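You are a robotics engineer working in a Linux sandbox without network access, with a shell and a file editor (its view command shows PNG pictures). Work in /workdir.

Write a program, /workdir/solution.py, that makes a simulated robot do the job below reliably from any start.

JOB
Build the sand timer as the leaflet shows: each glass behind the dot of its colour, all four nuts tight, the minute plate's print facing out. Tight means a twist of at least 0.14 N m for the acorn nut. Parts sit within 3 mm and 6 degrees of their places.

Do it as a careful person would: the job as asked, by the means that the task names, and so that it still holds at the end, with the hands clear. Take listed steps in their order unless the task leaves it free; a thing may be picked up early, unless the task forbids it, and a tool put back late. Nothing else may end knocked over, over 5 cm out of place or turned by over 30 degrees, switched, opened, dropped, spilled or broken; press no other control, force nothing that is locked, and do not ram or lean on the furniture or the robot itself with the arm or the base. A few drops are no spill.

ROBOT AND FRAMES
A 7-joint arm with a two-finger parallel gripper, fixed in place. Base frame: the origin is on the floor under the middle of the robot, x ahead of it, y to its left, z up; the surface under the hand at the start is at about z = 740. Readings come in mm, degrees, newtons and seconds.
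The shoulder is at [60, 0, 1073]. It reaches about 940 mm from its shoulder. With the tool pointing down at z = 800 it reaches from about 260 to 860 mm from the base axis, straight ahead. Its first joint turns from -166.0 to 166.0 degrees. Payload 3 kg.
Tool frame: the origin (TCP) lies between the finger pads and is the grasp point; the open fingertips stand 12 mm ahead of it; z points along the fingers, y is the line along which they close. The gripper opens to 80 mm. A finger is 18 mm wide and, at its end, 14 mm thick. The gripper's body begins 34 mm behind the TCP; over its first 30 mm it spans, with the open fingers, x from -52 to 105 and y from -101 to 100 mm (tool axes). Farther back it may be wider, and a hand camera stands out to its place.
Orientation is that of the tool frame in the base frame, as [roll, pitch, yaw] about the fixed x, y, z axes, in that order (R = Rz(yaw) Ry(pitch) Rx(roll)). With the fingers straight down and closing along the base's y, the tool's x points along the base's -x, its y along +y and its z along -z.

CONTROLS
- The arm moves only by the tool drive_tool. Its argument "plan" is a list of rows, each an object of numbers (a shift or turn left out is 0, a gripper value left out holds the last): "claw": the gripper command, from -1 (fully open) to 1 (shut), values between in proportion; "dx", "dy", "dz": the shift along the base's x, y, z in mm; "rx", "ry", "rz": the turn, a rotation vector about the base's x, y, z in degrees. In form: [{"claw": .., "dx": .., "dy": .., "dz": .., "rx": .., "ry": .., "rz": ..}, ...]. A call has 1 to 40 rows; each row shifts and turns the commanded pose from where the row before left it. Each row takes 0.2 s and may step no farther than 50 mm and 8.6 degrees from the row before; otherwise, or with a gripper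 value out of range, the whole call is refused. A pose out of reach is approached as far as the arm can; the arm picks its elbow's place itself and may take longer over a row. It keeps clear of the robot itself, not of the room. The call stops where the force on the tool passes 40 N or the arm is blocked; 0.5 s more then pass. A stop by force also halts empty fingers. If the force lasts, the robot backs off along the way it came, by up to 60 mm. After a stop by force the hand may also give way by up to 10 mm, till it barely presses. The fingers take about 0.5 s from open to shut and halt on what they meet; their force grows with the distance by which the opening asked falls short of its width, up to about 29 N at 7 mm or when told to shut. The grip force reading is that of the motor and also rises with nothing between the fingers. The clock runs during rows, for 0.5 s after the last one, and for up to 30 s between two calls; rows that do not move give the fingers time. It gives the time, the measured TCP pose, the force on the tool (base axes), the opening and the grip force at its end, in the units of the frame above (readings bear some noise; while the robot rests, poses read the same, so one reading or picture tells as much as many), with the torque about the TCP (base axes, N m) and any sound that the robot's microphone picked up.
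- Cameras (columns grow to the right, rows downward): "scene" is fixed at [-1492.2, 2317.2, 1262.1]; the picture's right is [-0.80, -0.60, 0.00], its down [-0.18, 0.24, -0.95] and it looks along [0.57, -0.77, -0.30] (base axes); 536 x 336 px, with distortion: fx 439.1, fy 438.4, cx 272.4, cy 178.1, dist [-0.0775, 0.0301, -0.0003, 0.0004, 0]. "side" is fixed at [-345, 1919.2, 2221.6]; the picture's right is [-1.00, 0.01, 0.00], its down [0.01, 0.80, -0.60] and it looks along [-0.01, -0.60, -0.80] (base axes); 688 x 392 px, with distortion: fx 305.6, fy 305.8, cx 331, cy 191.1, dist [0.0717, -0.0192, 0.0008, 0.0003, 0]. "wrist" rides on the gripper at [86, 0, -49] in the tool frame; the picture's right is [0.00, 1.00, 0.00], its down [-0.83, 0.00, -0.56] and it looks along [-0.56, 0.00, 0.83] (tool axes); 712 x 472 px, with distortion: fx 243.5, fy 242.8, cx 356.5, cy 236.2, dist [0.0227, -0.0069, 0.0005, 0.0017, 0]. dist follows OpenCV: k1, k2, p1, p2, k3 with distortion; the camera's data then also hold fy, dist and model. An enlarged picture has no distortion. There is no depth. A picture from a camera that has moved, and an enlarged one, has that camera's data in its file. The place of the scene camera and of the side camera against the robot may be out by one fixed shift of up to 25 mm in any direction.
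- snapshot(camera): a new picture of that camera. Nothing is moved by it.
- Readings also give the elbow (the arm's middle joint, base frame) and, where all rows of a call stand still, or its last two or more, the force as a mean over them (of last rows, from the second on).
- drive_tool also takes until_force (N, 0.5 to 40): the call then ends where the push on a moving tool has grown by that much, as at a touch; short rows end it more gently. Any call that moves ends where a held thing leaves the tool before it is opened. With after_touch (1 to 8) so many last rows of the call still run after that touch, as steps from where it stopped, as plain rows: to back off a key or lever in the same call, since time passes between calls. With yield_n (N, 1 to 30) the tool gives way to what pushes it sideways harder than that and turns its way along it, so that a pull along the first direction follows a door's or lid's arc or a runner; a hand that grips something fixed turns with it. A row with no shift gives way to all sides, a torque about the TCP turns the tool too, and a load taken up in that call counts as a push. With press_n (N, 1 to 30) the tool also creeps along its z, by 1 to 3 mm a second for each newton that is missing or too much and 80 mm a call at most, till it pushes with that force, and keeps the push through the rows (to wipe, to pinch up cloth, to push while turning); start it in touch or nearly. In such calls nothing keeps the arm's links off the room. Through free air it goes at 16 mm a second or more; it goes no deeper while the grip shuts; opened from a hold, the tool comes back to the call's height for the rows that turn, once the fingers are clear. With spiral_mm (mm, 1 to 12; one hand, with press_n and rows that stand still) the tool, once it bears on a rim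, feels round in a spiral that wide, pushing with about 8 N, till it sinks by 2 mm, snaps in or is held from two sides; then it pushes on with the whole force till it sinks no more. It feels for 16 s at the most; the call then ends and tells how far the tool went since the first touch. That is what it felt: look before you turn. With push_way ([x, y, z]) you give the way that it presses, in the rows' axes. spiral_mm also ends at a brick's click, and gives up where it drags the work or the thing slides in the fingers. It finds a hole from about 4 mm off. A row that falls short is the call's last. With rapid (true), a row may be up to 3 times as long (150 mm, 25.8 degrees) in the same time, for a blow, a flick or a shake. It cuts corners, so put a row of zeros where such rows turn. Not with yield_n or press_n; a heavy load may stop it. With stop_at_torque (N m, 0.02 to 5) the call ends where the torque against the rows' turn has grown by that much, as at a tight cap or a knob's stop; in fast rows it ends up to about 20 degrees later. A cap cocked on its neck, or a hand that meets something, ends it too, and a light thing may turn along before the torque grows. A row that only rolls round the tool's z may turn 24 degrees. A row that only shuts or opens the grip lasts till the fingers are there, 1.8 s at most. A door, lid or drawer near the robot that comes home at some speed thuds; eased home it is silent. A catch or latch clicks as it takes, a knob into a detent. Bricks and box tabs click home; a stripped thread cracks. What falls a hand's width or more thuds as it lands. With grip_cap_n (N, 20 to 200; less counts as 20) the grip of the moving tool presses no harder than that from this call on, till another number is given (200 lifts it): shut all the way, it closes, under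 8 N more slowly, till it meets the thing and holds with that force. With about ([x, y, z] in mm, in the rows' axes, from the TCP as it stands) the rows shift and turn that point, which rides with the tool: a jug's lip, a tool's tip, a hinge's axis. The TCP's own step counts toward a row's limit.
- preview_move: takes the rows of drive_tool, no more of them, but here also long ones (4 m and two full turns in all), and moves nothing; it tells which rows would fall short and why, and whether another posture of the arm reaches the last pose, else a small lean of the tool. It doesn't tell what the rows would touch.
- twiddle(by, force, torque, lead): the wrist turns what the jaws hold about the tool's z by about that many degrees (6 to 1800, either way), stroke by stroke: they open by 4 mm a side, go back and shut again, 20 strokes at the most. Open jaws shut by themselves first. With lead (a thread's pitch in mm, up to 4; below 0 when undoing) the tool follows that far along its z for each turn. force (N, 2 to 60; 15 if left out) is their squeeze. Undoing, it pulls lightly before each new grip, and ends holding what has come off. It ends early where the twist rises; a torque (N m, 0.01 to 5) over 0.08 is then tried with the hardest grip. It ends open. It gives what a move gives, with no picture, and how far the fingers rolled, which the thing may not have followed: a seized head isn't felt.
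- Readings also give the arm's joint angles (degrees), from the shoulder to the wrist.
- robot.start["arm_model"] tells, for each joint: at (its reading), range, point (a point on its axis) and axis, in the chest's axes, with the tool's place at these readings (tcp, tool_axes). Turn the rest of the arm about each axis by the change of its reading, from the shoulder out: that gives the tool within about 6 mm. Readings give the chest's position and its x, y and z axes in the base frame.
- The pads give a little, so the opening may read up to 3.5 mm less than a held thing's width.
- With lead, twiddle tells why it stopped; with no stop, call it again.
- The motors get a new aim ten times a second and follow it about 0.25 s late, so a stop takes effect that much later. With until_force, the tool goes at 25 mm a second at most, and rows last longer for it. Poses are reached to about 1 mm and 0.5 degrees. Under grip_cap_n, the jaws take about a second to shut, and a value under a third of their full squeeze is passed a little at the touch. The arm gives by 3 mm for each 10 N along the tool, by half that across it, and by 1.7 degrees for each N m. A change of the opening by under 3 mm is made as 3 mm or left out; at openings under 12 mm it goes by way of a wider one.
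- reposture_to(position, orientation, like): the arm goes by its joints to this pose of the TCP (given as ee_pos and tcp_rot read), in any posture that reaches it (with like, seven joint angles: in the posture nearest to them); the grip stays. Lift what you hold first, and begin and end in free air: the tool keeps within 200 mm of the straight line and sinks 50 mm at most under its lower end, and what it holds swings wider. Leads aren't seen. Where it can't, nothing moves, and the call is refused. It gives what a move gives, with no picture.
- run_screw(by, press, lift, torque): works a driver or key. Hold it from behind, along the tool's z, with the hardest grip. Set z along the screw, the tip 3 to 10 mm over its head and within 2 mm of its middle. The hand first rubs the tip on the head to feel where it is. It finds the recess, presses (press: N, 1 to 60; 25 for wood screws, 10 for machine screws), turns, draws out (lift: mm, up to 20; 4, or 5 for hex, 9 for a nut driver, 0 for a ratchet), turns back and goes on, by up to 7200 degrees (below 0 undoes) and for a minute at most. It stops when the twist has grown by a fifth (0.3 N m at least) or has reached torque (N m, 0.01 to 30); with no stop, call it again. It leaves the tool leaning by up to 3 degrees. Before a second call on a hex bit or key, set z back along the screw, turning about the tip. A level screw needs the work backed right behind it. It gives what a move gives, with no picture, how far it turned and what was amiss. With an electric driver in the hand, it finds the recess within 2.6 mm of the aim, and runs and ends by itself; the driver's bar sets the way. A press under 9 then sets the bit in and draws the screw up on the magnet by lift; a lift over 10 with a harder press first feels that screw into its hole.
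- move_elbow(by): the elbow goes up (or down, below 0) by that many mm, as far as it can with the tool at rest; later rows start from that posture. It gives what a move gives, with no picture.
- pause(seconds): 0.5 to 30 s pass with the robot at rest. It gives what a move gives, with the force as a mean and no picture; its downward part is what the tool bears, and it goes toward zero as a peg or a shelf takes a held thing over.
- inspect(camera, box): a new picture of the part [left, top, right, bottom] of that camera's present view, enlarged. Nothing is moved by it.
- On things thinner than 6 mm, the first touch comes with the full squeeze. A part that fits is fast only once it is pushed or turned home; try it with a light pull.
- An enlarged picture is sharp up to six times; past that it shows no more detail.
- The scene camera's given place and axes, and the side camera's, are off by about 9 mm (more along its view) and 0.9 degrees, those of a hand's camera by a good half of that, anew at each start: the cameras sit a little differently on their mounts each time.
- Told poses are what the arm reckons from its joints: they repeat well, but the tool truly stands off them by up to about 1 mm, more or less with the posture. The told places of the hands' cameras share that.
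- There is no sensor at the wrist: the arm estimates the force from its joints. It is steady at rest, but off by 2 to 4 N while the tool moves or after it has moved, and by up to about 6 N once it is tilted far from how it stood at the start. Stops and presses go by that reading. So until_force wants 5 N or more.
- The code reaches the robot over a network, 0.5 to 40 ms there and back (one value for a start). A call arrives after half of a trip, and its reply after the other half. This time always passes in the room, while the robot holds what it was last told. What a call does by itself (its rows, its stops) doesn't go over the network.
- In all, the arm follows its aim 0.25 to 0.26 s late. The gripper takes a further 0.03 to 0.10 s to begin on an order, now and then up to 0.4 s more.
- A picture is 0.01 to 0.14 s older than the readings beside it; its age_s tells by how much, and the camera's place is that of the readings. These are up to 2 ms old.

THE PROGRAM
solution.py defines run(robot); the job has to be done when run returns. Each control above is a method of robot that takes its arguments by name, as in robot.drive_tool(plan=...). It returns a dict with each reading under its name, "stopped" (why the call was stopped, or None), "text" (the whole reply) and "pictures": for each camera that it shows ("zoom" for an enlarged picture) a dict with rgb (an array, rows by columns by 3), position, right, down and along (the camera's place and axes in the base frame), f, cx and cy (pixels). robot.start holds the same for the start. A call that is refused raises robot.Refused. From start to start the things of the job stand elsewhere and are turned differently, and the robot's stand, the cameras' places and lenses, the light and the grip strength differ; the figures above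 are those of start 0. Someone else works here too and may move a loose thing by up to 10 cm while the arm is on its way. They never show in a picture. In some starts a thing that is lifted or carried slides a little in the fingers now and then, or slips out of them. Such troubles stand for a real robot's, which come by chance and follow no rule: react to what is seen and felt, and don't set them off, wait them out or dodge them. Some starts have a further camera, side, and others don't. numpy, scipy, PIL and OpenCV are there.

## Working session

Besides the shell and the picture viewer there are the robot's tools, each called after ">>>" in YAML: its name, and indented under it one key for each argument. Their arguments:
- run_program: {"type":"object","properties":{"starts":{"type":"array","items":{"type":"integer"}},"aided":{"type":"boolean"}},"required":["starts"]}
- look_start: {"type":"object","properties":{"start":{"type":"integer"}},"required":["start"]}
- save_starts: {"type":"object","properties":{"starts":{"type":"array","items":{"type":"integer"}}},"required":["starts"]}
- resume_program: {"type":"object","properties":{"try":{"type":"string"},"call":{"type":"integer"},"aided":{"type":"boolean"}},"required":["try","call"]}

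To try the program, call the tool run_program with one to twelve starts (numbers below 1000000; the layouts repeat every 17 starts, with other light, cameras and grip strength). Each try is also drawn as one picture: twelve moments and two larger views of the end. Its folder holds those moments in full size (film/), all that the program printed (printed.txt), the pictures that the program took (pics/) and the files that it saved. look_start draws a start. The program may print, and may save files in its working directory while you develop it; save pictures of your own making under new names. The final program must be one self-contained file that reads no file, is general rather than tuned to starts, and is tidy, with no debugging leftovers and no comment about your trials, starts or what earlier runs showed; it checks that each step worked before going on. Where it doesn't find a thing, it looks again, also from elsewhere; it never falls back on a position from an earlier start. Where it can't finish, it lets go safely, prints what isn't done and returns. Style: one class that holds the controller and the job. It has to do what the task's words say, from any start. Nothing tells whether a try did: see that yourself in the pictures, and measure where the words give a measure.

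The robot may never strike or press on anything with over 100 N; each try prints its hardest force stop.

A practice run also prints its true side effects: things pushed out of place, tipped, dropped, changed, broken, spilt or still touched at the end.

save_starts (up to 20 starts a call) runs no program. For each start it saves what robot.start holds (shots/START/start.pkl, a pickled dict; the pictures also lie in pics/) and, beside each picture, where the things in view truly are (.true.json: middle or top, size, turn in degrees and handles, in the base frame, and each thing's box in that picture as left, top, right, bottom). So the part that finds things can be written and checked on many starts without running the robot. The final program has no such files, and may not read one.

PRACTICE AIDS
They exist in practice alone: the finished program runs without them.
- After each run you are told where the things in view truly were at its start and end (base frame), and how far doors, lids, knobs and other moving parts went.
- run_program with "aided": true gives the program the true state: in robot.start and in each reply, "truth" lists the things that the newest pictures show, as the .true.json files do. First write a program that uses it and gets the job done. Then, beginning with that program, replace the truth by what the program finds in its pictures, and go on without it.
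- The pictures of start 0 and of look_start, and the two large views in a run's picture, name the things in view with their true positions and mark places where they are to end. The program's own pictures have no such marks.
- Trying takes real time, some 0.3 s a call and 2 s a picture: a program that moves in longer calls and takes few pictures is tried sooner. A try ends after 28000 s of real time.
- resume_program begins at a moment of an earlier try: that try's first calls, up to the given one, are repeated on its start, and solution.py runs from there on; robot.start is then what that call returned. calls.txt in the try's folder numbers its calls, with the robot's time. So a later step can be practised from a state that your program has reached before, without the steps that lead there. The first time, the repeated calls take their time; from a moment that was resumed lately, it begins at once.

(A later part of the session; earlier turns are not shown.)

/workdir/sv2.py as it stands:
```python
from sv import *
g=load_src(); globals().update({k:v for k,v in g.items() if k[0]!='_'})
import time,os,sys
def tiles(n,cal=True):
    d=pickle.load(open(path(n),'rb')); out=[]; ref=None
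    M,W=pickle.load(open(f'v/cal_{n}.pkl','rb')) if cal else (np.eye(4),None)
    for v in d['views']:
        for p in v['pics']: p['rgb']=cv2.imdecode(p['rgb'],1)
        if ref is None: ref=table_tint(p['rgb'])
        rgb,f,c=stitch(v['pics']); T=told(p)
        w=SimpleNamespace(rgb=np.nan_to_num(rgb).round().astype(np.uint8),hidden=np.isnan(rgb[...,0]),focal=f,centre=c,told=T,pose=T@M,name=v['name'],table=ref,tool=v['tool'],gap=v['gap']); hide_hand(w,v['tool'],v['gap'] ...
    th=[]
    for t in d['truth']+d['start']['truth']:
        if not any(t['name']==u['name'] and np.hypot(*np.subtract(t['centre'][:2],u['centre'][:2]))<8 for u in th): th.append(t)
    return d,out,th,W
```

```bash
cd /workdir && sed -n 275,315p src/i_job.py; cat devwrap.py; cat t22.py; cat summ.py
```

```text
    def sight_plate(self):
        """Looks at the timer's front: which end of the plate stands out of the slot (0 for neither), and how far."""
        scene = self.scene()
        stations = ([self.base @ shift(0, SLOT_Y - ahead, 175) @ pointing(yaw) for yaw in range(-150, -29, 30)] for ahead in (60, 25, -10))
        way = next(filter(None, (route(self.arm, scene, poses, 80, FINGER[0]) for poses in stations)), None)
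        if not way:
            raise RuntimeError("the timer's front can't be looked at")
        self.enter(way, 80)
        self.sight_base(12)
        return locate_in_slot(self.look(apply(self.base, corners((-125, 125), (SLOT_Y,), (DECK, 60))), 5), self.base)

    # -------- planning

    def scene(self, without=(), timer=True):
        """What the hand has to keep clear of."""
        clouds = [self.fixtures, *self.pegs] + [apply(part.pose, CLOUDS[part.kind]) for part in self.loose
                                                if all(part is not other for other in without)]
        if self.leaflet is not None:
            clouds.append(apply(self.leaflet, LEAFLET_CLOUD))
        if timer:
            clouds.append(apply(self.base, BASE_CLOUD))
            clouds += [apply(self.base @ step.pose, CLOUDS[step.kind]) for step in self.steps if step.placed]
        points = np.vstack(clouds)
        return SimpleNamespace(points=points, tree=KDTree(points), walls=self.walls, table=self.table, area=self.area)

    def due(self):
        """The steps that the leaflet allows next."""
        left = [step for step in self.steps if not step.done]
        return [step for step in left if step.kind == left[0].kind]

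    def steps_for(self, part):
        return [step for step in self.due() if (step.kind, step.colour) == (part.kind, part.colour)]

    def goals(self, part, hold):
        """The poses on the base to which a part may be brought next, given how it is held."""
        steps = self.steps_for(part)
        if part.kind == "plate":
            end = np.sign(inverse(hold)[0, 3])
            poses = [plate_in_slot(end, out) for out in (36, 44, 50) if steps and self.push_way(end, out)]
            return [self.base @ pose @ turn(x=2) @ turn(y=-0.7 * end) for pose in poses]


# ================= development wrapper =================
import pickle, time, traceback, os, sys
np.set_printoptions(legacy='1.25', suppress=True, precision=1, linewidth=200)
LOG = open('log.txt', 'w')
class Proxy:
    def __init__(s, robot, n):
        s._r = robot; s.n = n; s.start = robot.start; s.Refused = robot.Refused; s.t = robot.start['time']; s.truth = robot.start.get('truth')
    def __getattr__(s, name):
        f = getattr(s._r, name)
        def g(**kw):
            try: r = f(**kw)
            except s.Refused as e:
                log('REFUSED', name, str(e)[:200]); raise
            s.n += 1; s.t = r.get('time', s.t); s.truth = r.get('truth', s.truth)
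            if name != 'inspect' and (r.get('stopped') or name == 'twiddle' or 'sound' in r['text']):
                log('  ', name, 'pos', r['ee_pos'], 'F', r['ft_force'], 'gap', r['finger_gap'], (r['stopped'] or '')[:70], [x[:90] for x in r['text'].split('\n') if 'sound' in x or 'roll' in x])
            return r
        return g
PX = None
def log(*a):
    print('%4d %6.1f' % (PX.n, PX.t), *a, file=LOG, flush=True)
def draw(view, items, name):
    s = 500 / view.rgb.shape[1]
    im = cv2.resize(view.rgb[..., ::-1].copy(), None, fx=s, fy=s, interpolation=cv2.INTER_AREA)
    for edges, pose, col in items:
        for p in outline(view, edges, pose)[1]:
            cv2.circle(im, tuple(np.round(((p + .5) * s - .5) * 16).astype(int)), 8, col, -1, cv2.LINE_AA, 4)
    cv2.imwrite('o%04d_%s.jpg' % (PX.n, name), im, [cv2.IMWRITE_JPEG_QUALITY, 88])
def tiltof(T): return np.degrees(np.arcsin(np.clip([T[2, 0], T[2, 1]], -1, 1)))
def near_truth(kind, P):
    key = {'base': 'base', 'top': 'top'}.get(kind, kind)
    c = [t for t in (PX.truth or []) if key in t['name'] and 'centre' in t]
    if not c: return ''
    t = min(c, key=lambda t: np.linalg.norm(np.array(t['centre']) - P))
    return 'TRUE-est %s yaw %s tilt %s' % (np.array(t['centre']) - P, t.get('yaw'), t.get('tilt'))
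class Dev(TimerBuilder):
    def look(s, *a, **k):
        s._v = v = super().look(*a, **k)
        if OPT.get('save'): pickle.dump(dict(view=v, tool=s.tool, gap=s.gap, base=s.base, held=s.held, steps=s.steps), open('v%04d.pkl' % PX.n, 'wb'))
        return v
    def fit_base(s, views, guess, reach):
        pose, score = super().fit_base(views, guess, reach)
        log('  base', 'score %.2f' % score, 'd', difference(guess, pose)[[0, 1, 5]], near_truth('base', apply(pose, [0, -12, 68.5])))
        if views: draw(views[0], [(base_edges, pose, (0, 255, 255))], 'base')
        return pose, score
    def sight(s, part, reach):
        p0 = part.pose
        try: return super().sight(part, reach)
        finally:
            log('  sight', part.kind, 'match %.2f' % match([s._v], EDGES[part.kind], part.pose, 0.5), 'd', difference(p0, part.pose), near_truth(part.kind, middle_of(part)))
            draw(s._v, [(EDGES[part.kind], part.pose, (0, 255, 255))], 'sight_' + part.kind)
    def sight_held(s):
        h0 = s.held.hold; super().sight_held(); e = EDGES[s.held.kind]
        free = refine([s._v], e, s.tool @ s.held.hold, np.c_[s.tool[:3, :3].T, np.zeros((3, 3))])
        log('  held', s.held.kind, 'match %.2f -> %.2f' % (match([s._v], e, s.tool @ h0, 0.5), match([s._v], e, s.tool @ s.held.hold, 0.5)), 'd', difference(h0, s.held.hold),
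            'free %.2f' % match([s._v], e, free, 0.5), difference(s.held.hold, inverse(s.tool) @ free)[:3], near_truth(s.held.kind, apply(s.tool @ s.held.hold, [0, 0, HEIGHTS[s.held.kind] / 2])))
        draw(s._v, [(e, s.tool @ s.held.hold, (0, 255, 255))], 'held_' + s.held.kind)
    def sight_fitted(s, step):
        r = super().sight_fitted(step); e = EDGES[step.kind]; place = s.base @ step.pose
        pose = refine([s._v], e, place, np.eye(6)[:3])
        log('  check %.2f' % match([s._v], e, pose, 0.5), difference(place, pose)[:3], r); draw(s._v, [(e, pose, (0, 255, 255))], 'fitted_' + step.kind); return r
    def sight_plate(s):
        r = super().sight_plate(); log('  check plate %.2f' % r[0], r[1:], near_truth('plate', apply(s.base, [0, SLOT_Y, 30])))
        draw(s._v, [(plate_edges, s.base @ (plate_in_slot(*r[1:]) if r[1] else shift(0, SLOT_Y, 14)), (0, 255, 255))], 'slot'); return r
    def push_plate(s, step):
        log('PUSH'); super().push_plate(step)
    def move(s, *a, **k):
        super().move(*a, **k)
        if k.get('step', 45) <= 4: log('  pre-err', difference(s.tool, s.aim), 'F', s.reading['ft_force'])
    def grip(s, gap):
        super().grip(gap); log('  grip', gap, '->', s.gap, s.reading['grasp_force'])
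    def feel(s, goal, *a, **k):
        r = super().feel(goal, *a, **k); log('  feel', r, 'short by', difference(s.tool, goal)[:3], difference(s.tool, goal)[3:], 'F', s.reading['ft_force']); return r
    def take(s, way):
        log('TAKE', way.part.kind, way.part.colour, middle_of(way.part), 'upright' if is_upright(way.part) else 'LYING', 'tilt', tiltof(way.pose), 'merit %.0f' % way.merit)
        super().take(way)
    def install(s, way):
        log('INSTALL', s.held.kind, 'at', (inverse(s.base) @ way.pose @ s.held.hold)[:3, 3], 'tilt', tiltof(way.pose), 'merit %.0f' % way.merit); super().install(way)
    def set_down(s):
        log('SET DOWN', s.held.kind); super().set_down(); log('  at', middle_of(s.loose[-1]), is_upright(s.loose[-1]))
    def shift_timer(s, goal):
        log('SHIFT TIMER', (goal - s.base)[:2, 3]); super().shift_timer(goal)
    def screw(s, *a):
        if OPT.get('noscrew'): s.grip(32); return s.move(shift(z=30) @ s.aim)
        return super().screw(*a)
    def take_stock(s, views):
        r = super().take_stock(views)
        log('STOCK', r, 'base', s.base[:3, 3], '%.1f' % heading(s.base[:3, 0]), 'corr', difference(np.eye(4), s.correction), 'leaflet', s.leaflet is not None)
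        for p in s.loose: log('     ', p.kind, p.colour, middle_of(p), '%.2f' % p.score, '' if is_upright(p) else 'LYING')
        return r
    def advance(s):
        pickle.dump({k: v for k, v in vars(s).items() if k not in ('robot', '_v', 'reading')}, open('ck%04d.pkl' % PX.n, 'wb'))
        if OPT.get('until') and s.due()[0].kind == OPT['until']: raise SystemExit
        t = time.process_time()
        try: super().advance()
        except (RuntimeError, s.robot.Refused) as e:
            log('TROUBLE', e); s._tr = getattr(s, '_tr', 0) + 1
            if s._tr >= OPT.get('troubles', 99): print('Trouble:', e); raise SystemExit
            raise
        finally: log('-- cpu %.1f' % (time.process_time() - t))
def run(robot):
    global PX
    ck = OPT.get('resume')
    PX = Proxy(robot, int(ck[-8:-4]) if ck else 0)
    if ck:
        b = Dev.__new__(Dev); vars(b).update(pickle.load(open(ck, 'rb'))); b.robot = PX; b._tr = 0
        b.reading = robot.start
        if 'ee_pos' in robot.start: b.read(robot.start)
    else: b = Dev(PX)
    t0 = time.time()
    try:
        if 'experiment' in globals(): experiment(b)
        else: b.run()
    except SystemExit: pass
    except Exception: print(traceback.format_exc()[-900:]); log(traceback.format_exc())
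    print('done %d/%d sim %.0f real %.0f cpu %.0f' % (sum(x.done for x in b.steps), len(b.steps), PX.t, time.time() - t0, time.process_time()))
from dev import *
import sys,re,time
globals().update(load_src())
np.set_printoptions(legacy='1.25',suppress=True,precision=1,linewidth=200)
def fit(views,kind,tool,hold):
    edges=EDGES[kind]
    swings = [tool @ shift(z=PAD) @ turn(x, y) @ shift(z=-PAD) @ hold for x in (0,-5,5) for y in range(-24, 25, 4)]
    guesses = sorted((search(views, edges, pose, grid_shifts(9, 1.5, tool[:3, [0,2]].T), 1.5) for pose in swings), key=lambda e:-e[1])
    poses=[refine(views,edges,pose,np.eye(6)) for pose in [tool@hold]+[p for p,_ in guesses[:4]]]
    sc=[match(views,edges,p,.5) for p in poses]; sc[0]+=.05
    return poses[np.argmax(sc)],max(sc),np.argmax(sc)
for run in sys.argv[2:]:
    print(run)
    for l in open(run+'/log.txt'):
        b=l[12:].strip()
        if b.startswith('base') and int(l[:4])>62 and 'TRUE' in b:
            try: d=pickle.load(open(run+'/v%04d.pkl'%int(l[:4]),'rb'))
            except Exception: continue
            if not d['held'] or d['held'].kind not in sys.argv[1]: continue
            v=d['view']; base=d['base']
            hide(v,[apply(base@s.pose,so) for s in d['steps'] if s.placed for so in SOLIDS[s.kind]])
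            f0=refine([v],base_edges,base,LEVEL,(2,1.5,1,.6,.4,.4)); f=refine([v],base_edges,base,np.eye(6)[[0,1,2,5]],(2,1.5,1,.6,.4,.4))
            eb=np.array(re.search(r'TRUE-est \[(.*?)\]',b).group(1).split(),float); db=difference(f0,f)[:3]
        if b.startswith('held') and b.split()[1] in sys.argv[1] and 'TRUE' in b:
            d=pickle.load(open(run+'/v%04d.pkl'%int(l[:4]),'rb')); v=d['view']; p=d['held']; e=EDGES[p.kind]
            t=time.time(); f,sc,i=fit([v],p.kind,d['tool'],p.hold)
            k=refine([v],e,d['tool']@p.hold,LEVEL,(1,.6,.4,.4)); mid=[0,0,HEIGHTS[p.kind]/2]
            eh=np.array(re.search(r'TRUE-est \[(.*?)\]',b).group(1).split(),float); dh=apply(f,mid)-apply(k,mid)
            print(l[:4],p.kind,'z%.0f'%(d['tool'][2,3]-740),'%.2f'%sc,i,'old rel',eh-eb-[0,0,.4],'new rel',eh-dh-eb+db-[0,0,.4],'db',db,'tilt %.1f'%np.degrees(np.arccos(f[2,2])),b.split()[-1],'%.1fs'%(time.time()-t))
import sys,re
for f in sys.argv[1:]:
    print('==',f); line=''
    for l in open(f+'/log.txt'):
        n=l[:4].strip(); b=l[12:].strip()
        if b.startswith(('TAKE','SHIFT','TROUBLE','STOCK','FINISH','PUSH')):
            if line: print(line)
            line=n+' '
        if b.startswith('TAKE'):
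            w=b.split(); line+=w[1]+('_' if 'LYING' in b else '')+' t'+re.search(r'tilt \[(.*?)\]',b).group(1).replace('. ',' ').replace('  ',' ')+' m'+w[-1]
        elif b.startswith('sight'): line+=' s'+b.split()[3][1:]
        elif b.startswith('base'): line+=' b'+b.split()[2][1:]
        elif b.startswith('held'):
            d=re.search(r'd \[(.*?)\]',b).group(1).split(); line+=' h'+b.split()[5][1:]+'(%s)'%','.join('%.1f'%float(d[i]) for i in (0,1,2,4))
        elif b.startswith('grip 0'): line+=' g'+b.split()[3]
        elif b.startswith('feel True'): line+=' F'+re.search(r'by \[(.*?)\]',b).group(1).split()[2]
        elif b.startswith('INSTALL'): line+=' |IN'
        elif b.startswith('SET DOWN'): line+=' |DOWN'
        elif b.startswith('twiddle'): line+=' T'+re.search(r'pos \[(.*?)\]',b).group(1).split()[2]+('!' if 'torque asked' in b else '#' if 'too hard' in b else '')
        elif b.startswith('REFUSED'): line+=' REF'
        elif b.startswith(('SHIFT','TROUBLE','FINISH','PUSH')): line+=b[:100]
        elif b.startswith('STOCK'): line+=b[:110]
        elif b.startswith('check'): line+=' '+b[:60]
        elif 'sound' in b: line+=' SOUND'+b[b.find('sound'):][:50]
        elif b.startswith(('drive_tool','reposture')) and 'changed by as much' not in b: line+=' STOP:'+b[-70:]
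    print(line)
```

```bash
cd /workdir && ls; ls runs; cat t18.py; cat dev.py | head -80; ls runs/017_start18 | head -30
```

```text
__pycache__
dev.py
devwrap.py
exp10.py
exp11.py
exp12.py
exp13.py
exp8.py
exp9.py
exp_common.py
lib0.py
m2.py
m3.py
m4.py
m5.py
m6.py
m7.py
m8.py
meas.py
mk.sh
mont.py
pics
runs
shots
solution.py
src
src_v1
start0
summ.py
sv.py
sv2.py
t1.py
t10.py
t11.py
t12.py
t13.py
t14.py
t15.py
t16.py
t17.py
t18.py
t19.py
t2.py
t20.py
t21.py
t22.py
t3.py
t4.py
t5.py
t6.py
t7.py
t8.py
t9.py
v
002_start0
003_start0
004_start0
005_start0
006_start0
007_start0
009_start0
009_start17
009_start34
009_start51
010_start0
011_start0
012_start0
013_start0
013_start1
013_start10
013_start11
013_start2
013_start3
013_start4
013_start5
013_start6
013_start7
013_start8
013_start9
014_start12
014_start13
014_start14
014_start15
014_start16
014_start19
014_start22
014_start26
015_start0
015_start17
015_start34
015_start51
016_start0
016_start1
016_start3
016_start8
017_start18
017_start20
017_start28
017_start85
# dry run of the planning
from sv2 import *
np.set_printoptions(legacy='1.25',suppress=True,precision=1)
def desc(r): return '%+d/%.0f'%(round(np.degrees(np.arcsin(r.pose[2,0]))),r.merit)
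class Dry(TimerBuilder):
    def __init__(s,n):
        d=pickle.load(open(path(n),'rb')); s.arm=read_arm(d['start']); s.robot=SimpleNamespace(Refused=KeyError)
        P,T,L,W,area,low=pickle.load(open(f'v/parts_{n}.pkl','rb')); s.table=W[2,3]; s.base=W; s.leaflet=L; s.loose=P; s.walls=find_walls(T); s.area=area
        s.fixtures=find_fixtures(area&low,P,s.table); s.pegs=[apply(p.pose,PEG_CLOUD) for p in P if p.kind=='spindle']; s.held=None; s.surveyed=True; s.out=[]
        s.steps=[SimpleNamespace(kind=k,colour=c,pose=shift(*p),entry=e,placed=False,done=False) for k,c,p,e in STEPS]
        for st,c in zip(s.steps[3:6],SANDS): st.colour=c
    def leave(s): pass
    def survey(s): raise SystemError
    def take(s,w):
        p=w.part; p.hold=hold_of(p,w.pose); s.held=p; s.loose=[o for o in s.loose if o is not p]; s.out.append(p.kind[:2]+desc(w)+('r%.0f'%np.degrees(np.arcsin(w.pose[2,1])) if p.kind=='plate' else ''))
    def install(s,w):
        goal=inverse(s.base)@w.pose@s.held.hold; st=min(s.steps_for(s.held),key=lambda st:np.linalg.norm(st.pose[:3,3]-goal[:3,3])); st.placed=st.done=True; s.held=None
        if st.kind=='plate': s.out.append('x%.0f %s'%(goal[0,3],desc(w)))
    def set_down(s):
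        p=s.held; sc=s.scene(); w=next(filter(None,(route_to(s.arm,sc,p.kind,p.hold,q) for q in rests(s.arm,sc,p.kind))))
        p.pose=come_to_rest(p.kind,w.pose@p.hold); s.loose.append(p); s.held=None; s.out[-1]='['+s.out[-1]+('^' if is_upright(p) else '_')+']'
    def shift_timer(s,g):
        s.out.append('SHIFT%s'%np.round((g-s.base)[:2,3])); s.base=g
if __name__=='__main__':
  for n in map(int,sys.argv[1:]):
    s=Dry(n); t=time.time()
    try: s.run()
    except SystemError: pass
    print(n,'%.0fs'%(time.time()-t),' '.join(s.out),flush=True)
import pickle,glob,numpy as np,cv2
def load_src(*names):
    g={}
    src=''.join(open(f).read() for f in sorted(glob.glob('/workdir/src/*.py')) if not names or f.split('/')[-1][0] in names)
    open('/workdir/v/_all.py','w').write(src)
    exec(compile(src,'/workdir/v/_all.py','exec'),g); return g
def told(pic):
    T=np.eye(4); M=np.c_[pic['right'],pic['down'],pic['along']]; u,_,v=np.linalg.svd(M); T[:3,:3]=u@v; T[:3,3]=pic['position']; return T
from types import SimpleNamespace
def mkview(pic,M=np.eye(4)):
    T=told(pic)
    return SimpleNamespace(rgb=pic['rgb'],focal=pic['f'],centre=np.array([pic['cx'],pic['cy']]),told=T,pose=T@M,hidden=np.zeros(pic['rgb'].shape[:2],bool))
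def overlay(g,view,edges,pose,s=1,im=None,col=(0,255,255)):
    if im is None: im=cv2.resize(view.rgb[...,::-1].copy(),None,fx=s,fy=s,interpolation=cv2.INTER_CUBIC)
    P,px,n=g['outline'](view,edges,pose)
    if len(px):
        d=g['edge_distance'](view,px,n)
        for p,e in zip(px,d):
            cv2.circle(im,tuple(np.round(((p+.5)*s-.5)*16).astype(int)),16 if s>=1 else 8,col if e<=1.5 else (255,0,255),-1,cv2.LINE_AA,4)
    return im
def tile(ims,cols,out):
    h=max(i.shape[0] for i in ims); w=max(i.shape[1] for i in ims)
    ims=[np.pad(i,((0,h-i.shape[0]),(0,w-i.shape[1]),(0,0))) for i in ims]
    while len(ims)%cols: ims.append(ims[0]*0)
    cv2.imwrite(out,np.vstack([np.hstack(ims[i:i+cols]) for i in range(0,len(ims),cols)]))
calls.txt
ck0000.pkl
ck0072.pkl
ck0085.pkl
ck0096.pkl
ck0109.pkl
ck0120.pkl
ck0133.pkl
ck0144.pkl
ck0157.pkl
ck0168.pkl
ck0181.pkl
ck0192.pkl
ck0205.pkl
ck0216.pkl
ck0229.pkl
ck0240.pkl
ck0318.pkl
ck0331.pkl
ck0332.pkl
ck0399.pkl
ck0446.pkl
ck0454.pkl
film
film.png
log.txt
o0065_sight_seat.jpg
o0067_sight_seat.jpg
o0075_base.jpg
o0076_held_seat.jpg
```

```bash
cd /workdir && python summ.py runs/017_start18 runs/017_start20 runs/017_start28 runs/017_start85 | cut -c1-260; tail -40 runs/017_start18/log.txt | cut -c1-220
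```

```text
== runs/017_start18
 g0.0
62 STOCK True base [658.4  35.9 739.9] -98.7 corr [-0.5  3.   0.9 -0.4  0.2  0.2] leaflet True
62 seat t0 0. m-9 s.99 s.99 g28.9 |IN b.97 h.94(0.0,0.1,0.0,0.0) b.96 h.96(-0.6,0.3,-0.0,0.0) F-4.6 b.94 check 0.87 [-0.2 -0.  -0.4] True
86 seat t10 0. m-9 s.99 s.99 g29.2 |IN b.96 h.96(-0.6,0.5,-0.1,-0.0) b.82 h.95(0.3,-0.1,0.0,-0.0) F-4.5 b.85 check 0.89 [-0.2 -0.1 -0.3] True
110 seat t10 0. m-10 s.99 s.99 g28.5 |IN b.95 h.94(0.2,0.3,0.0,-0.0) b.75 h.90(-0.1,-0.0,-0.0,-0.0) F-6.6 b.85 check 0.89 [ 0.2  0.2 -0.3] True
134 glass t0 0. m-0 s.94 s.86 g18.7 |IN b.98 h.86(-0.4,0.2,-0.0,-0.0) b.96 h.83(0.5,-0.4,0.0,-0.0) F-5.5 b.97 check 0.83 [ 0.8 -0.2  0.5] True
158 glass t0 0. m-3 s.92 s.84 g18.7 |IN b.98 h.83(-0.0,0.5,0.0,-0.0) b.98 h.80(-0.3,-0.2,0.0,-0.0) F-5.5 b.99 check 0.76 [ 0.5 -0.4  0.8] True
182 glass t0 0. m-3 s.95 s.84 g18.7 |IN b.94 h.84(-0.3,0.6,0.0,0.0) b.87 h.83(0.2,-0.5,-0.0,0.0) F-5.7 b.90 check 0.81 [ 0.6 -0.2  0.6] True
206 cap t0 0. m-1 s.90 s.97 g25.7 |IN b.98 h.97(0.3,0.6,-0.0,-0.0) b.96 h.95(-0.3,-0.1,0.0,0.0) F-5.3 b.96 check 0.97 [ 0.5 -0.1  0.4] True
230 cap t0 0. m-3 s.92 s.97 g25.7 STOP:pped in row 5: the held thing left the tool; the commanded pose is  []
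240 TROUBLE the cap has slipped out of the fingers g0.0 b.94
278 STOCK False base [657.5  36.  739.9] -98.6 corr [-0.5  3.   0.9 -0.4  0.2  0.2] leaflet True
308 STOCK False base [657.5  36.  739.9] -98.6 corr [-0.5  3.   0.9 -0.4  0.2  0.2] leaflet True
308 cap t20 0. m-6 s.91 s.99 g25.4 |IN b.98 h.96(-0.7,0.5,-0.3,0.0) b.95 h.97(0.5,-0.1,0.2,-0.0) F-6.1 b.96 check 0.99 [0.7 0.4 0.3] True
332 TROUBLE no cap was found g0.0 b.95
369 STOCK False base [657.3  35.6 739.9] -98.7 corr [-0.5  3.   0.9 -0.4  0.2  0.2] leaflet True
399 STOCK False base [657.3  35.6 739.9] -98.7 corr [-0.5  3.   0.9 -0.4  0.2  0.2] leaflet True
399 TROUBLE no cap was found g0.0 b.96
436 STOCK True base [656.9  35.7 739.9] -98.6 corr [-0.5  3.   0.9 -0.4  0.2  0.2] leaflet True
436 cap_ t50 0. m-4 s.94 s.97 g26.1 |DOWN h.97(0.0,-0.3,0.0,0.0) F-4.5
455 cap_ t50 0. m-7 s.28
458 TROUBLE the cap is not where it was
== runs/017_start20
 g0.0
62 STOCK True base [521.3  46.8 739.9] -15.3 corr [ 2.6  1.5  6.3  0.1  0.  -0.2] leaflet True
62 seat t0 0. m-9 s.98 s.99 g28.5 |IN b.98 h.88(-1.0,0.4,0.0,-0.0) b.95 h.94(0.8,0.0,-0.0,-0.0) F-4.5 b.95 check 0.87 [-0.1  0.3 -0. ] True
86 seat t10 0. m-10 s.98 s.94 g28.5 |IN b.88 h.95(-0.4,0.3,-0.1,-0.0) b.80 h.95(-0.1,0.0,-0.0,0.0) F-5. b.84 check 0.88 [ 0.   0.4 -0.1] True
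110 seat t10 0. m-10 s.98 s.98 g28.5 |IN b.96 h.60(0.7,0.7,0.1,0.0) b.71 h.61(-0.3,-0.0,-0.1,0.0) F-14.1 F-13.9 b.77 h.61(0.1,-0.0,0.0,0.0) F-14.3 F-14. b.72 h.84(-3.6,-0.6,0.9,-6.3) F-12.5 F-12.3 b.67 h.92(-2.3,-0.0,-0.6,-5.9) F-11.9 F-11.5 b.78 h.95(0.1,-0.2
166 TROUBLE the seat does not go in |IN b.98 h.94(0.1,-0.4,0.0,-0.0) b.78 h.93(0.2,0.1,0.1,-0.0) F-5.3 b.80 check 0.92 [ 0.2  0.2 -0.1] True
181 glass t0 0. m-0 s.95 s.86 g18.6 |IN b.98 h.86(0.3,0.4,0.0,-0.0) b.96 h.86(0.4,-0.3,0.0,0.0) F-5.6 b.96 check 0.85 [0.1 0.1 0.8] True
205 glass t-10  0. m-2 s.96 s.88 g18.6 |IN b.96 h.85(0.2,-0.3,-0.0,-0.0) b.98 h.81(0.2,0.0,-0.0,0.0) F-5.4 b.97 check 0.81 [-0.3  0.9  0.9] True
229 glass t0 0. m-3 s.91 s.84 g18.6 |IN b.95 h.86(0.5,0.3,-0.0,-0.0) b.83 h.88(-0.2,-0.3,0.0,-0.0) F-5.5 b.84 check 0.85 [-0.3  0.4  0.7] True
253 cap t0 0. m-1 s.95 s.98 g25.8 |IN b.98 h.90(-0.5,0.4,-0.0,0.0) b.95 h.96(0.2,-0.1,0.0,0.0) F-5.3 b.96 check 0.97 [ 0.3 -0.   0.4] True
277 cap t0 0. m-1 s.93 s.99 g25.5 |IN b.98 h.95(0.1,0.3,-0.0,0.0) b.99 h.96(0.2,0.1,-0.0,-0.0) F-5.5 b.97 check 0.99 [-0.2  0.4  0.6] True
301 cap t0 0. m-1 s.91 s.99 g25.5 |IN b.90 h.96(0.1,0.5,0.0,0.0) b.85 h.97(0.0,-0.3,-0.0,0.0) F-5.4 b.87 check 0.97 [-0.4  0.2  0.6] True
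325 spindle t0 0. m-2 s.85 s.87 g16.8 |IN b.97 h.75(-0.2,0.2,0.0,-0.0) b.97 h.73(0.1,-0.0,-0.0,-0.0) F-5.1 b.92 check 0.89 [-0.   0.7  0.8] True
351 spindle t0 0. m-2 s.87 s.82 g16.8 |IN b.97 h.81(-0.5,0.1,-0.0,0.0) b.96 h.77(-0.1,0.1,-0.0,0.0) F-5.2 b.94 check 0.81 [1.  0.9 0.4] True
377 spindle t0 0. m-2 s.91 s.84 g16.8 |IN b.97 h.78(-0.5,0.2,-0.0,-0.0) b.98 h.77(-0.3,-0.2,-0.0,0.0) F-5.2 b.97 check 0.79 [-0.1  1.2  0.3] True
403 spindle t0 0. m-5 s.90 s.87 g16.2 |IN b.98 h.74(-0.1,-0.0,0.0,0.0) b.99 h.71(-0.4,0.1,0.0,0.0) F-5.2 b.99 check 0.88 [0.3 0.3 0.8] True
429 top t-0.3 -0.5 m-9 s.95 s.96 g49.2 |IN b.00
442 TROUBLE the base is not where it was STOP: held thing left the tool; the commanded pose is now the measured o []
468 TROUBLE the top has slipped out of the fingers g0.0 b.93
505 STOCK True base [520.8  46.5 739.9] -15.4 corr [ 2.6  1.5  6.3  0.1  0.  -0.2] leaflet True
505 top t-8.4 -0.2 m-1 s.98 s.98 g49.2 |IN b.00
518 TROUBLE the base is not where it was
== runs/017_start28
 g0.0
59 STOCK True base [431.5  49.4 739.9] -10.8 corr [-3.1  3.3  1.   0.5 -0.1 -0.5] leaflet True
59 seat t0 0. m-9 s.98 s.94 g29.0 |IN b.98 h.91(-1.8,0.5,0.0,-0.0) b.94 h.87(-0.5,-0.1,-0.0,-0.0) F-4.2 b.92 check 0.89 [ 0.   0.1 -0.2] True
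83 seat t10 0. m-10 s.99 s.99 g28.6 |IN b.92 h.99(-0.4,0.4,-0.1,0.0) b.80 h.98(0.0,-0.2,0.0,0.0) F-4.8 b.75 check 0.90 [0.3 0.6 0. ] True
107 seat t10 0. m-10 s.99 s.00 g28.6 |IN b.95 h.94(-0.5,-0.3,-0.1,-0.0) b.83 h.96(0.5,-0.3,0.1,-0.0) F-11.7 F-11.4 b.81 h.93(-0.9,0.5,-0.2,-0.0) F-11.3 F-11.1 b.82 h.93(0.2,-0.1,0.0,-0.0) F-4.6 b.84 check 0.89 [-0.6  0.3 -0.2] True
145 glass t0 0. m-0 s.94 s.89 g18.9 |IN b.99 h.88(-0.1,0.5,-0.0,-0.0) b.96 h.88(0.0,-0.0,0.0,0.0) F-5.3 b.96 check 0.84 [-0.2  0.5  0.6] True
169 glass t0 0. m-3 s.94 s.88 g18.9 |IN b.95 h.89(-0.0,0.1,0.0,-0.0) b.88 h.86(-0.0,-0.4,-0.0,-0.0) F-5.8 b.91 check 0.83 [-0.5 -0.2  0.6] True
193 glass t0 0. m-3 s.96 s.89 g18.9 |IN b.97 h.87(0.3,0.3,-0.0,-0.0) b.99 h.82(-0.0,0.0,0.0,-0.0) F-5.3 b.99 check 0.81 [0.4 0.7 1.1] True
217 cap t0 0. m-5 s.94 s.99 g26.0 |IN b.96 h.98(-0.4,-0.0,-0.0,0.0) b.95 h.99(0.2,0.1,0.0,0.0) F-5.4 b.97 check 0.98 [0.4 0.1 0.4] True
241 cap t-10  0. m-6 s.98 s.98 g25.4 |IN b.98 h.97(-0.3,0.4,0.1,0.0) b.99 h.97(0.2,0.1,-0.0,0.0) F-5.3 b.98 check 0.99 [0.3 0.5 0.7] True
265 TROUBLE there is no way to fit a cap g0.0 b.97
302 STOCK True base [431.7  49.5 739.9] -10.7 corr [-3.1  3.3  1.   0.5 -0.1 -0.5] leaflet True
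302 TROUBLE there is no way to fit a cap g0.0 b.95
339 STOCK True base [431.5  49.3 739.9] -10.7 corr [-3.1  3.3  1.   0.5 -0.1 -0.5] leaflet True
339 TROUBLE there is no way to fit a cap g0.0 b.96
376 STOCK True base [431.8  49.6 739.9] -10.8 corr [-3.1  3.3  1.   0.5 -0.1 -0.5] leaflet True
376 cap t50 0. m-21 s.99 s.00 g26.0 |DOWN h.00(0.1,-0.2,0.2,-0.0) F-4.2
395 cap t0 0. m-1 s.93 s.98 g26.0 |IN b.93 h.97(-0.7,0.2,0.0,0.0) b.88 h.96(0.3,0.0,-0.0,0.0) F-5.2 b.89 check 0.98 [-0.4  0.1  0.4] True
419 spindle t0 0. m-2 s.88 s.89 g16.8 |IN b.96 h.82(-0.1,0.1,-0.0,0.0) b.97 h.79(0.2,-0.3,0.0,-0.0) F-5. b.98 check 0.78 [ 0.9  0.8 -0.1] True
445 spindle t0 0. m-2 s.90 s.84 g16.8 |IN b.99 h.77(0.1,0.3,-0.0,-0.0) b.98 h.80(-0.1,0.1,0.0,-0.0) F-5.3 b.98 check 0.85 [0.4 0.3 0.7] True
471 spindle t-10  0. m-3 s.88 s.87 g16.4 |IN b.96 h.78(0.8,-0.7,-0.1,0.0) b.97 h.79(-0.0,0.4,0.0,0.0) F-5.1 b.97 check 0.90 [-0.5  0.4  0.5] True
497 spindle t20 0. m-7 s.91 s.87 g16.8 |IN b.96 h.88(-0.3,0.1,-0.1,0.0) b.98 h.88(-0.0,0.3,-0.0,0.0) F-4.9 b.00 check 0.87 [0.5 0.  0.3] True
523 top t-0.1 0.2 m-6 s.94 s.95 g49.6 |IN b.00
536 TROUBLE the base is not where it was
== runs/017_start85
 g0.0
62 STOCK True base [589.6 -66.5 739.9] 169.2 corr [-1.7  0.1 -2.8  0.4 -0.  -0.3] leaflet True
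62 seat t0 0. m-9 s.99 s.99 g28.6 |IN b.97 h.86(-1.7,0.4,0.0,-0.0) b.90 h.90(0.4,-0.3,-0.0,-0.0) F-10.3 F-4.6 b.91 check 0.86 [ 0.2 -0.4  0.1] True
87 seat t10 0. m-11 s.99 s.99 g28.6 |IN b.93 h.92(0.7,0.5,0.1,0.0) b.76 h.90(-0.2,-0.3,-0.0,0.0) F-8.2 F-8.2 b.74 h.89(-0.0,0.2,-0.0,0.0) F-12.6 F-8.5 F-8.4 b.73 h.87(0.3,0.2,0.1,0.0) F-14.6 F-14.6 b.75 h.82(-0.1,-0.2,-0.0,-0.0) F-6.4 b.79 check 0.87 [-0.2 -0.
133 seat t30 0. m-20 s.96 s.99 g28.6 |DOWN h.99(0.2,-0.5,0.1,0.0) F-3.8
152 seat t10 0. m-10 s.99 s.97 g28.9 |IN b.98 h.92(0.3,-0.1,0.0,-0.0) b.81 h.96(-0.1,-0.2,-0.0,-0.0) F-11.2 F-10.8 b.80 h.97(2.5,0.1,-0.6,5.7) F-5.3 b.82 check 0.87 [-0.3  0.3 -0.2] True
183 glass t0 0. m-0 s.91 s.89 g19.1 |IN b.95 h.88(0.2,0.5,0.0,-0.0) b.83 h.85(-0.3,0.3,0.0,-0.0) F-5.5 b.83 check 0.84 [-0.3  0.5  0.9] True
207 glass t0 0. m-3 s.92 s.86 g19.1 |IN b.97 h.83(-0.4,0.6,0.0,0.0) b.96 h.78(0.1,0.3,-0.0,0.0) F-5.4 b.97 check 0.82 [-0.7 -0.2  1.3] True
231 glass t0 0. m-3 s.94 s.87 g19.1 |IN b.94 h.82(-0.1,0.5,0.0,-0.0) b.86 h.85(0.5,0.0,-0.0,-0.0) F-5.3 b.88 check 0.84 [-0.3  0.   0.8] True
255 cap t0 0. m-1 s.96 s.98 g25.7 |IN b.84 h.90(-0.3,0.4,0.0,0.0) b.78 h.86(-0.6,-0.1,0.0,0.0) F-5.2 b.77 check 0.98 [-0.2  1.9  0.7] True
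279 cap t0 0. m-1 s.94 s.99 g26.2 |IN b.94 h.88(-0.1,0.4,0.0,0.0) b.96 h.94(0.3,0.1,0.0,0.0) F-5.4 b.96 check 0.99 [ 0.4 -0.1  0.7] True
303 cap t0 0. m-1 s.95 s.99 g26.2 |IN b.92 h.89(-0.8,0.5,-0.0,-0.0) b.90 h.89(-0.1,-0.1,-0.0,-0.0) F-5.3 b.94 check 1.00 [-0.3  0.2  0.8] True
327 spindle t0 0. m-2 s.94 s.85 g16.6 |IN b.97 h.72(-0.1,-0.2,-0.0,-0.0) b.94 h.78(-0.3,0.2,0.0,-0.0) F-5.1 b.91 check 0.60 [0.3 0.5 0.7] True
353 spindle t0 0. m-2 s.93 s.84 g16.6 |IN b.93 h.77(0.4,-0.1,0.0,-0.0) b.92 h.80(-0.2,0.4,-0.0,0.0) F-5. b.92 check 0.86 [0.  0.2 0.8] True
379 spindle t0 0. m-5 s.82 s.89 g16.6 |IN b.97 h.88(1.6,0.5,-1.4,0.4) b.97 h.89(0.1,0.0,-0.0,-0.0) F-6.4 b.95 check 0.78 [-0.3 -0.5  0.5] True
405 spindle t-10  0. m-5 s.92 s.83 g16.4 |IN b.96 h.89(2.6,0.5,0.9,1.5) b.95 h.87(0.3,0.0,-0.1,0.0) F-14.4 F-23.6 F-5.5 b.99 check 0.90 [ 0.2 -0.5  0.8] True
432 top t-0.1 -0.1 m-1 s.98 s.98 g49.4 |IN b.93 h.95(0.3,0.4,0.0,0.0) b.00
448 TROUBLE the base is not where it was b.86
485 STOCK True base [590.4 -67.  739.9] 169.3 corr [-1.7  0.1 -2.8  0.4 -0.  -0.3] leaflet True |IN b.00
488 TROUBLE the base is not where it was b.92
525 STOCK True base [590.4 -67.2 739.9] 169.3 corr [-1.7  0.1 -2.8  0.4 -0.  -0.3] leaflet True |IN b.02
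528 TROUBLE the base is not where it was STOP: held thing left the tool; the commanded pose is now the measured o []
548 TROUBLE the top has slipped out of the fingers
 399  446.6       top walnut [ 648.7 -354.2  762.6] 0.92 
 399  446.6       nut yellow [ 505.8 -329.6  754.1] 0.92 
 399  446.6       nut yellow [ 561.5 -167.3  754.1] 0.87 
 399  446.6       nut yellow [ 528.6 -270.5  751. ] 0.85 LYING
 399  446.6       nut yellow [481.4   8.1 751. ] 0.79 LYING
 399  446.6       plate ivory [762.3  70.9 760.9] 0.87 
 399  446.6 TROUBLE no cap was found
 399  446.6 -- cpu 29.5
 400  460.3   grip 0 -> 0.0 19.2
 436  483.4   base score 0.96 d [-0.5  0.1  0. ] TRUE-est [ 1.   0.5 -0.4] yaw -99.0 tilt 0
 436  483.4 STOCK True base [656.9  35.7 739.9] -98.6 corr [-0.5  3.   0.9 -0.4  0.2  0.2] leaflet True
 436  483.4       cap steel [775.9 459.3 753.4] 0.79 LYING
 436  483.4       spindle wood [ 739.2 -357.1  795.9] 0.87 
 436  483.4       spindle wood [ 735.9 -417.4  795.9] 0.86 
 436  483.4       spindle wood [ 745.7 -237.1  795.9] 0.78 
 436  483.4       spindle wood [ 742.5 -297.2  795.9] 0.74 
 436  483.4       top walnut [ 648.8 -353.9  763.2] 0.90 
 436  483.4       nut yellow [ 506.1 -329.7  754.1] 0.90 
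 436  483.4       nut yellow [ 561.7 -167.6  754.1] 0.89 
 436  483.4       nut yellow [481.5   6.9 751. ] 0.81 LYING
 436  483.4       nut yellow [ 528.5 -270.4  751. ] 0.78 LYING
 436  483.4       plate ivory [762.4  71.5 760.9] 0.72 
 436  483.4 TAKE cap steel [775.9 459.3 753.4] LYING tilt [50.  0.] merit -4
 439  501.4   sight cap match 0.94 d [  0.4  -0.1   0.    0.    0.  -16. ] TRUE-est [ 0.7  0.8 -0.4] yaw -109.0 tilt 180
 441  503.1   sight cap match 0.97 d [-0.1 -0.   0.  -0.   0.  -8. ] TRUE-est [ 0.8  0.8 -0.4] yaw -109.0 tilt 180
 443  505.9   feel False short by [ 0.4  0.  -0.3] [ 0.   0.1 -0. ] F [-2.2, 1.7, 1.1]
 444  506.8   grip 0 -> 26.1 27.5
 446  511.1 -- cpu 13.4
 446  511.1 SET DOWN cap
 447  511.1   held cap match 0.92 -> 0.97 d [ 0.  -0.3  0.   0.   0.  -0. ] free 0.98 [-0.4 -0.   0.2] TRUE-est [ 0.6 -0.3 -0.1] yaw -109.0 tilt 180
 451  519.1   feel False short by [ 0.4 -0.4 -0.5] [ 0.2  0.  -0.1] F [-1.7, -0.4, -0.6]
 452  520.8    drive_tool pos [433.7, 158.1, 759.0] F [-0.7, -0.5, 0.1] gap 26.1 stopped in row 6: the force on the tool changed by as much as was aske []
 452  520.8   feel True short by [ 0.4  0.5 -4.5] [ 0.2  0.  -0.1] F [-0.7, -0.5, 0.1]
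 453  521.5   grip 37 -> 37.1 0.0
 454  522.6   at [434.  166.4 753.9] False
 454  522.6 -- cpu 0.4
 455  525.0 TAKE cap steel [434.  166.4 753.9] LYING tilt [50.  0.] merit -7
 458  529.1   sight cap match 0.28 d [0. 0. 0. 0. 0. 0.] TRUE-est [-3.   4.6 -1.9] yaw 179.0 tilt 119
 458  529.1 TROUBLE the cap is not where it was
 458  529.1 -- cpu 0.5
```

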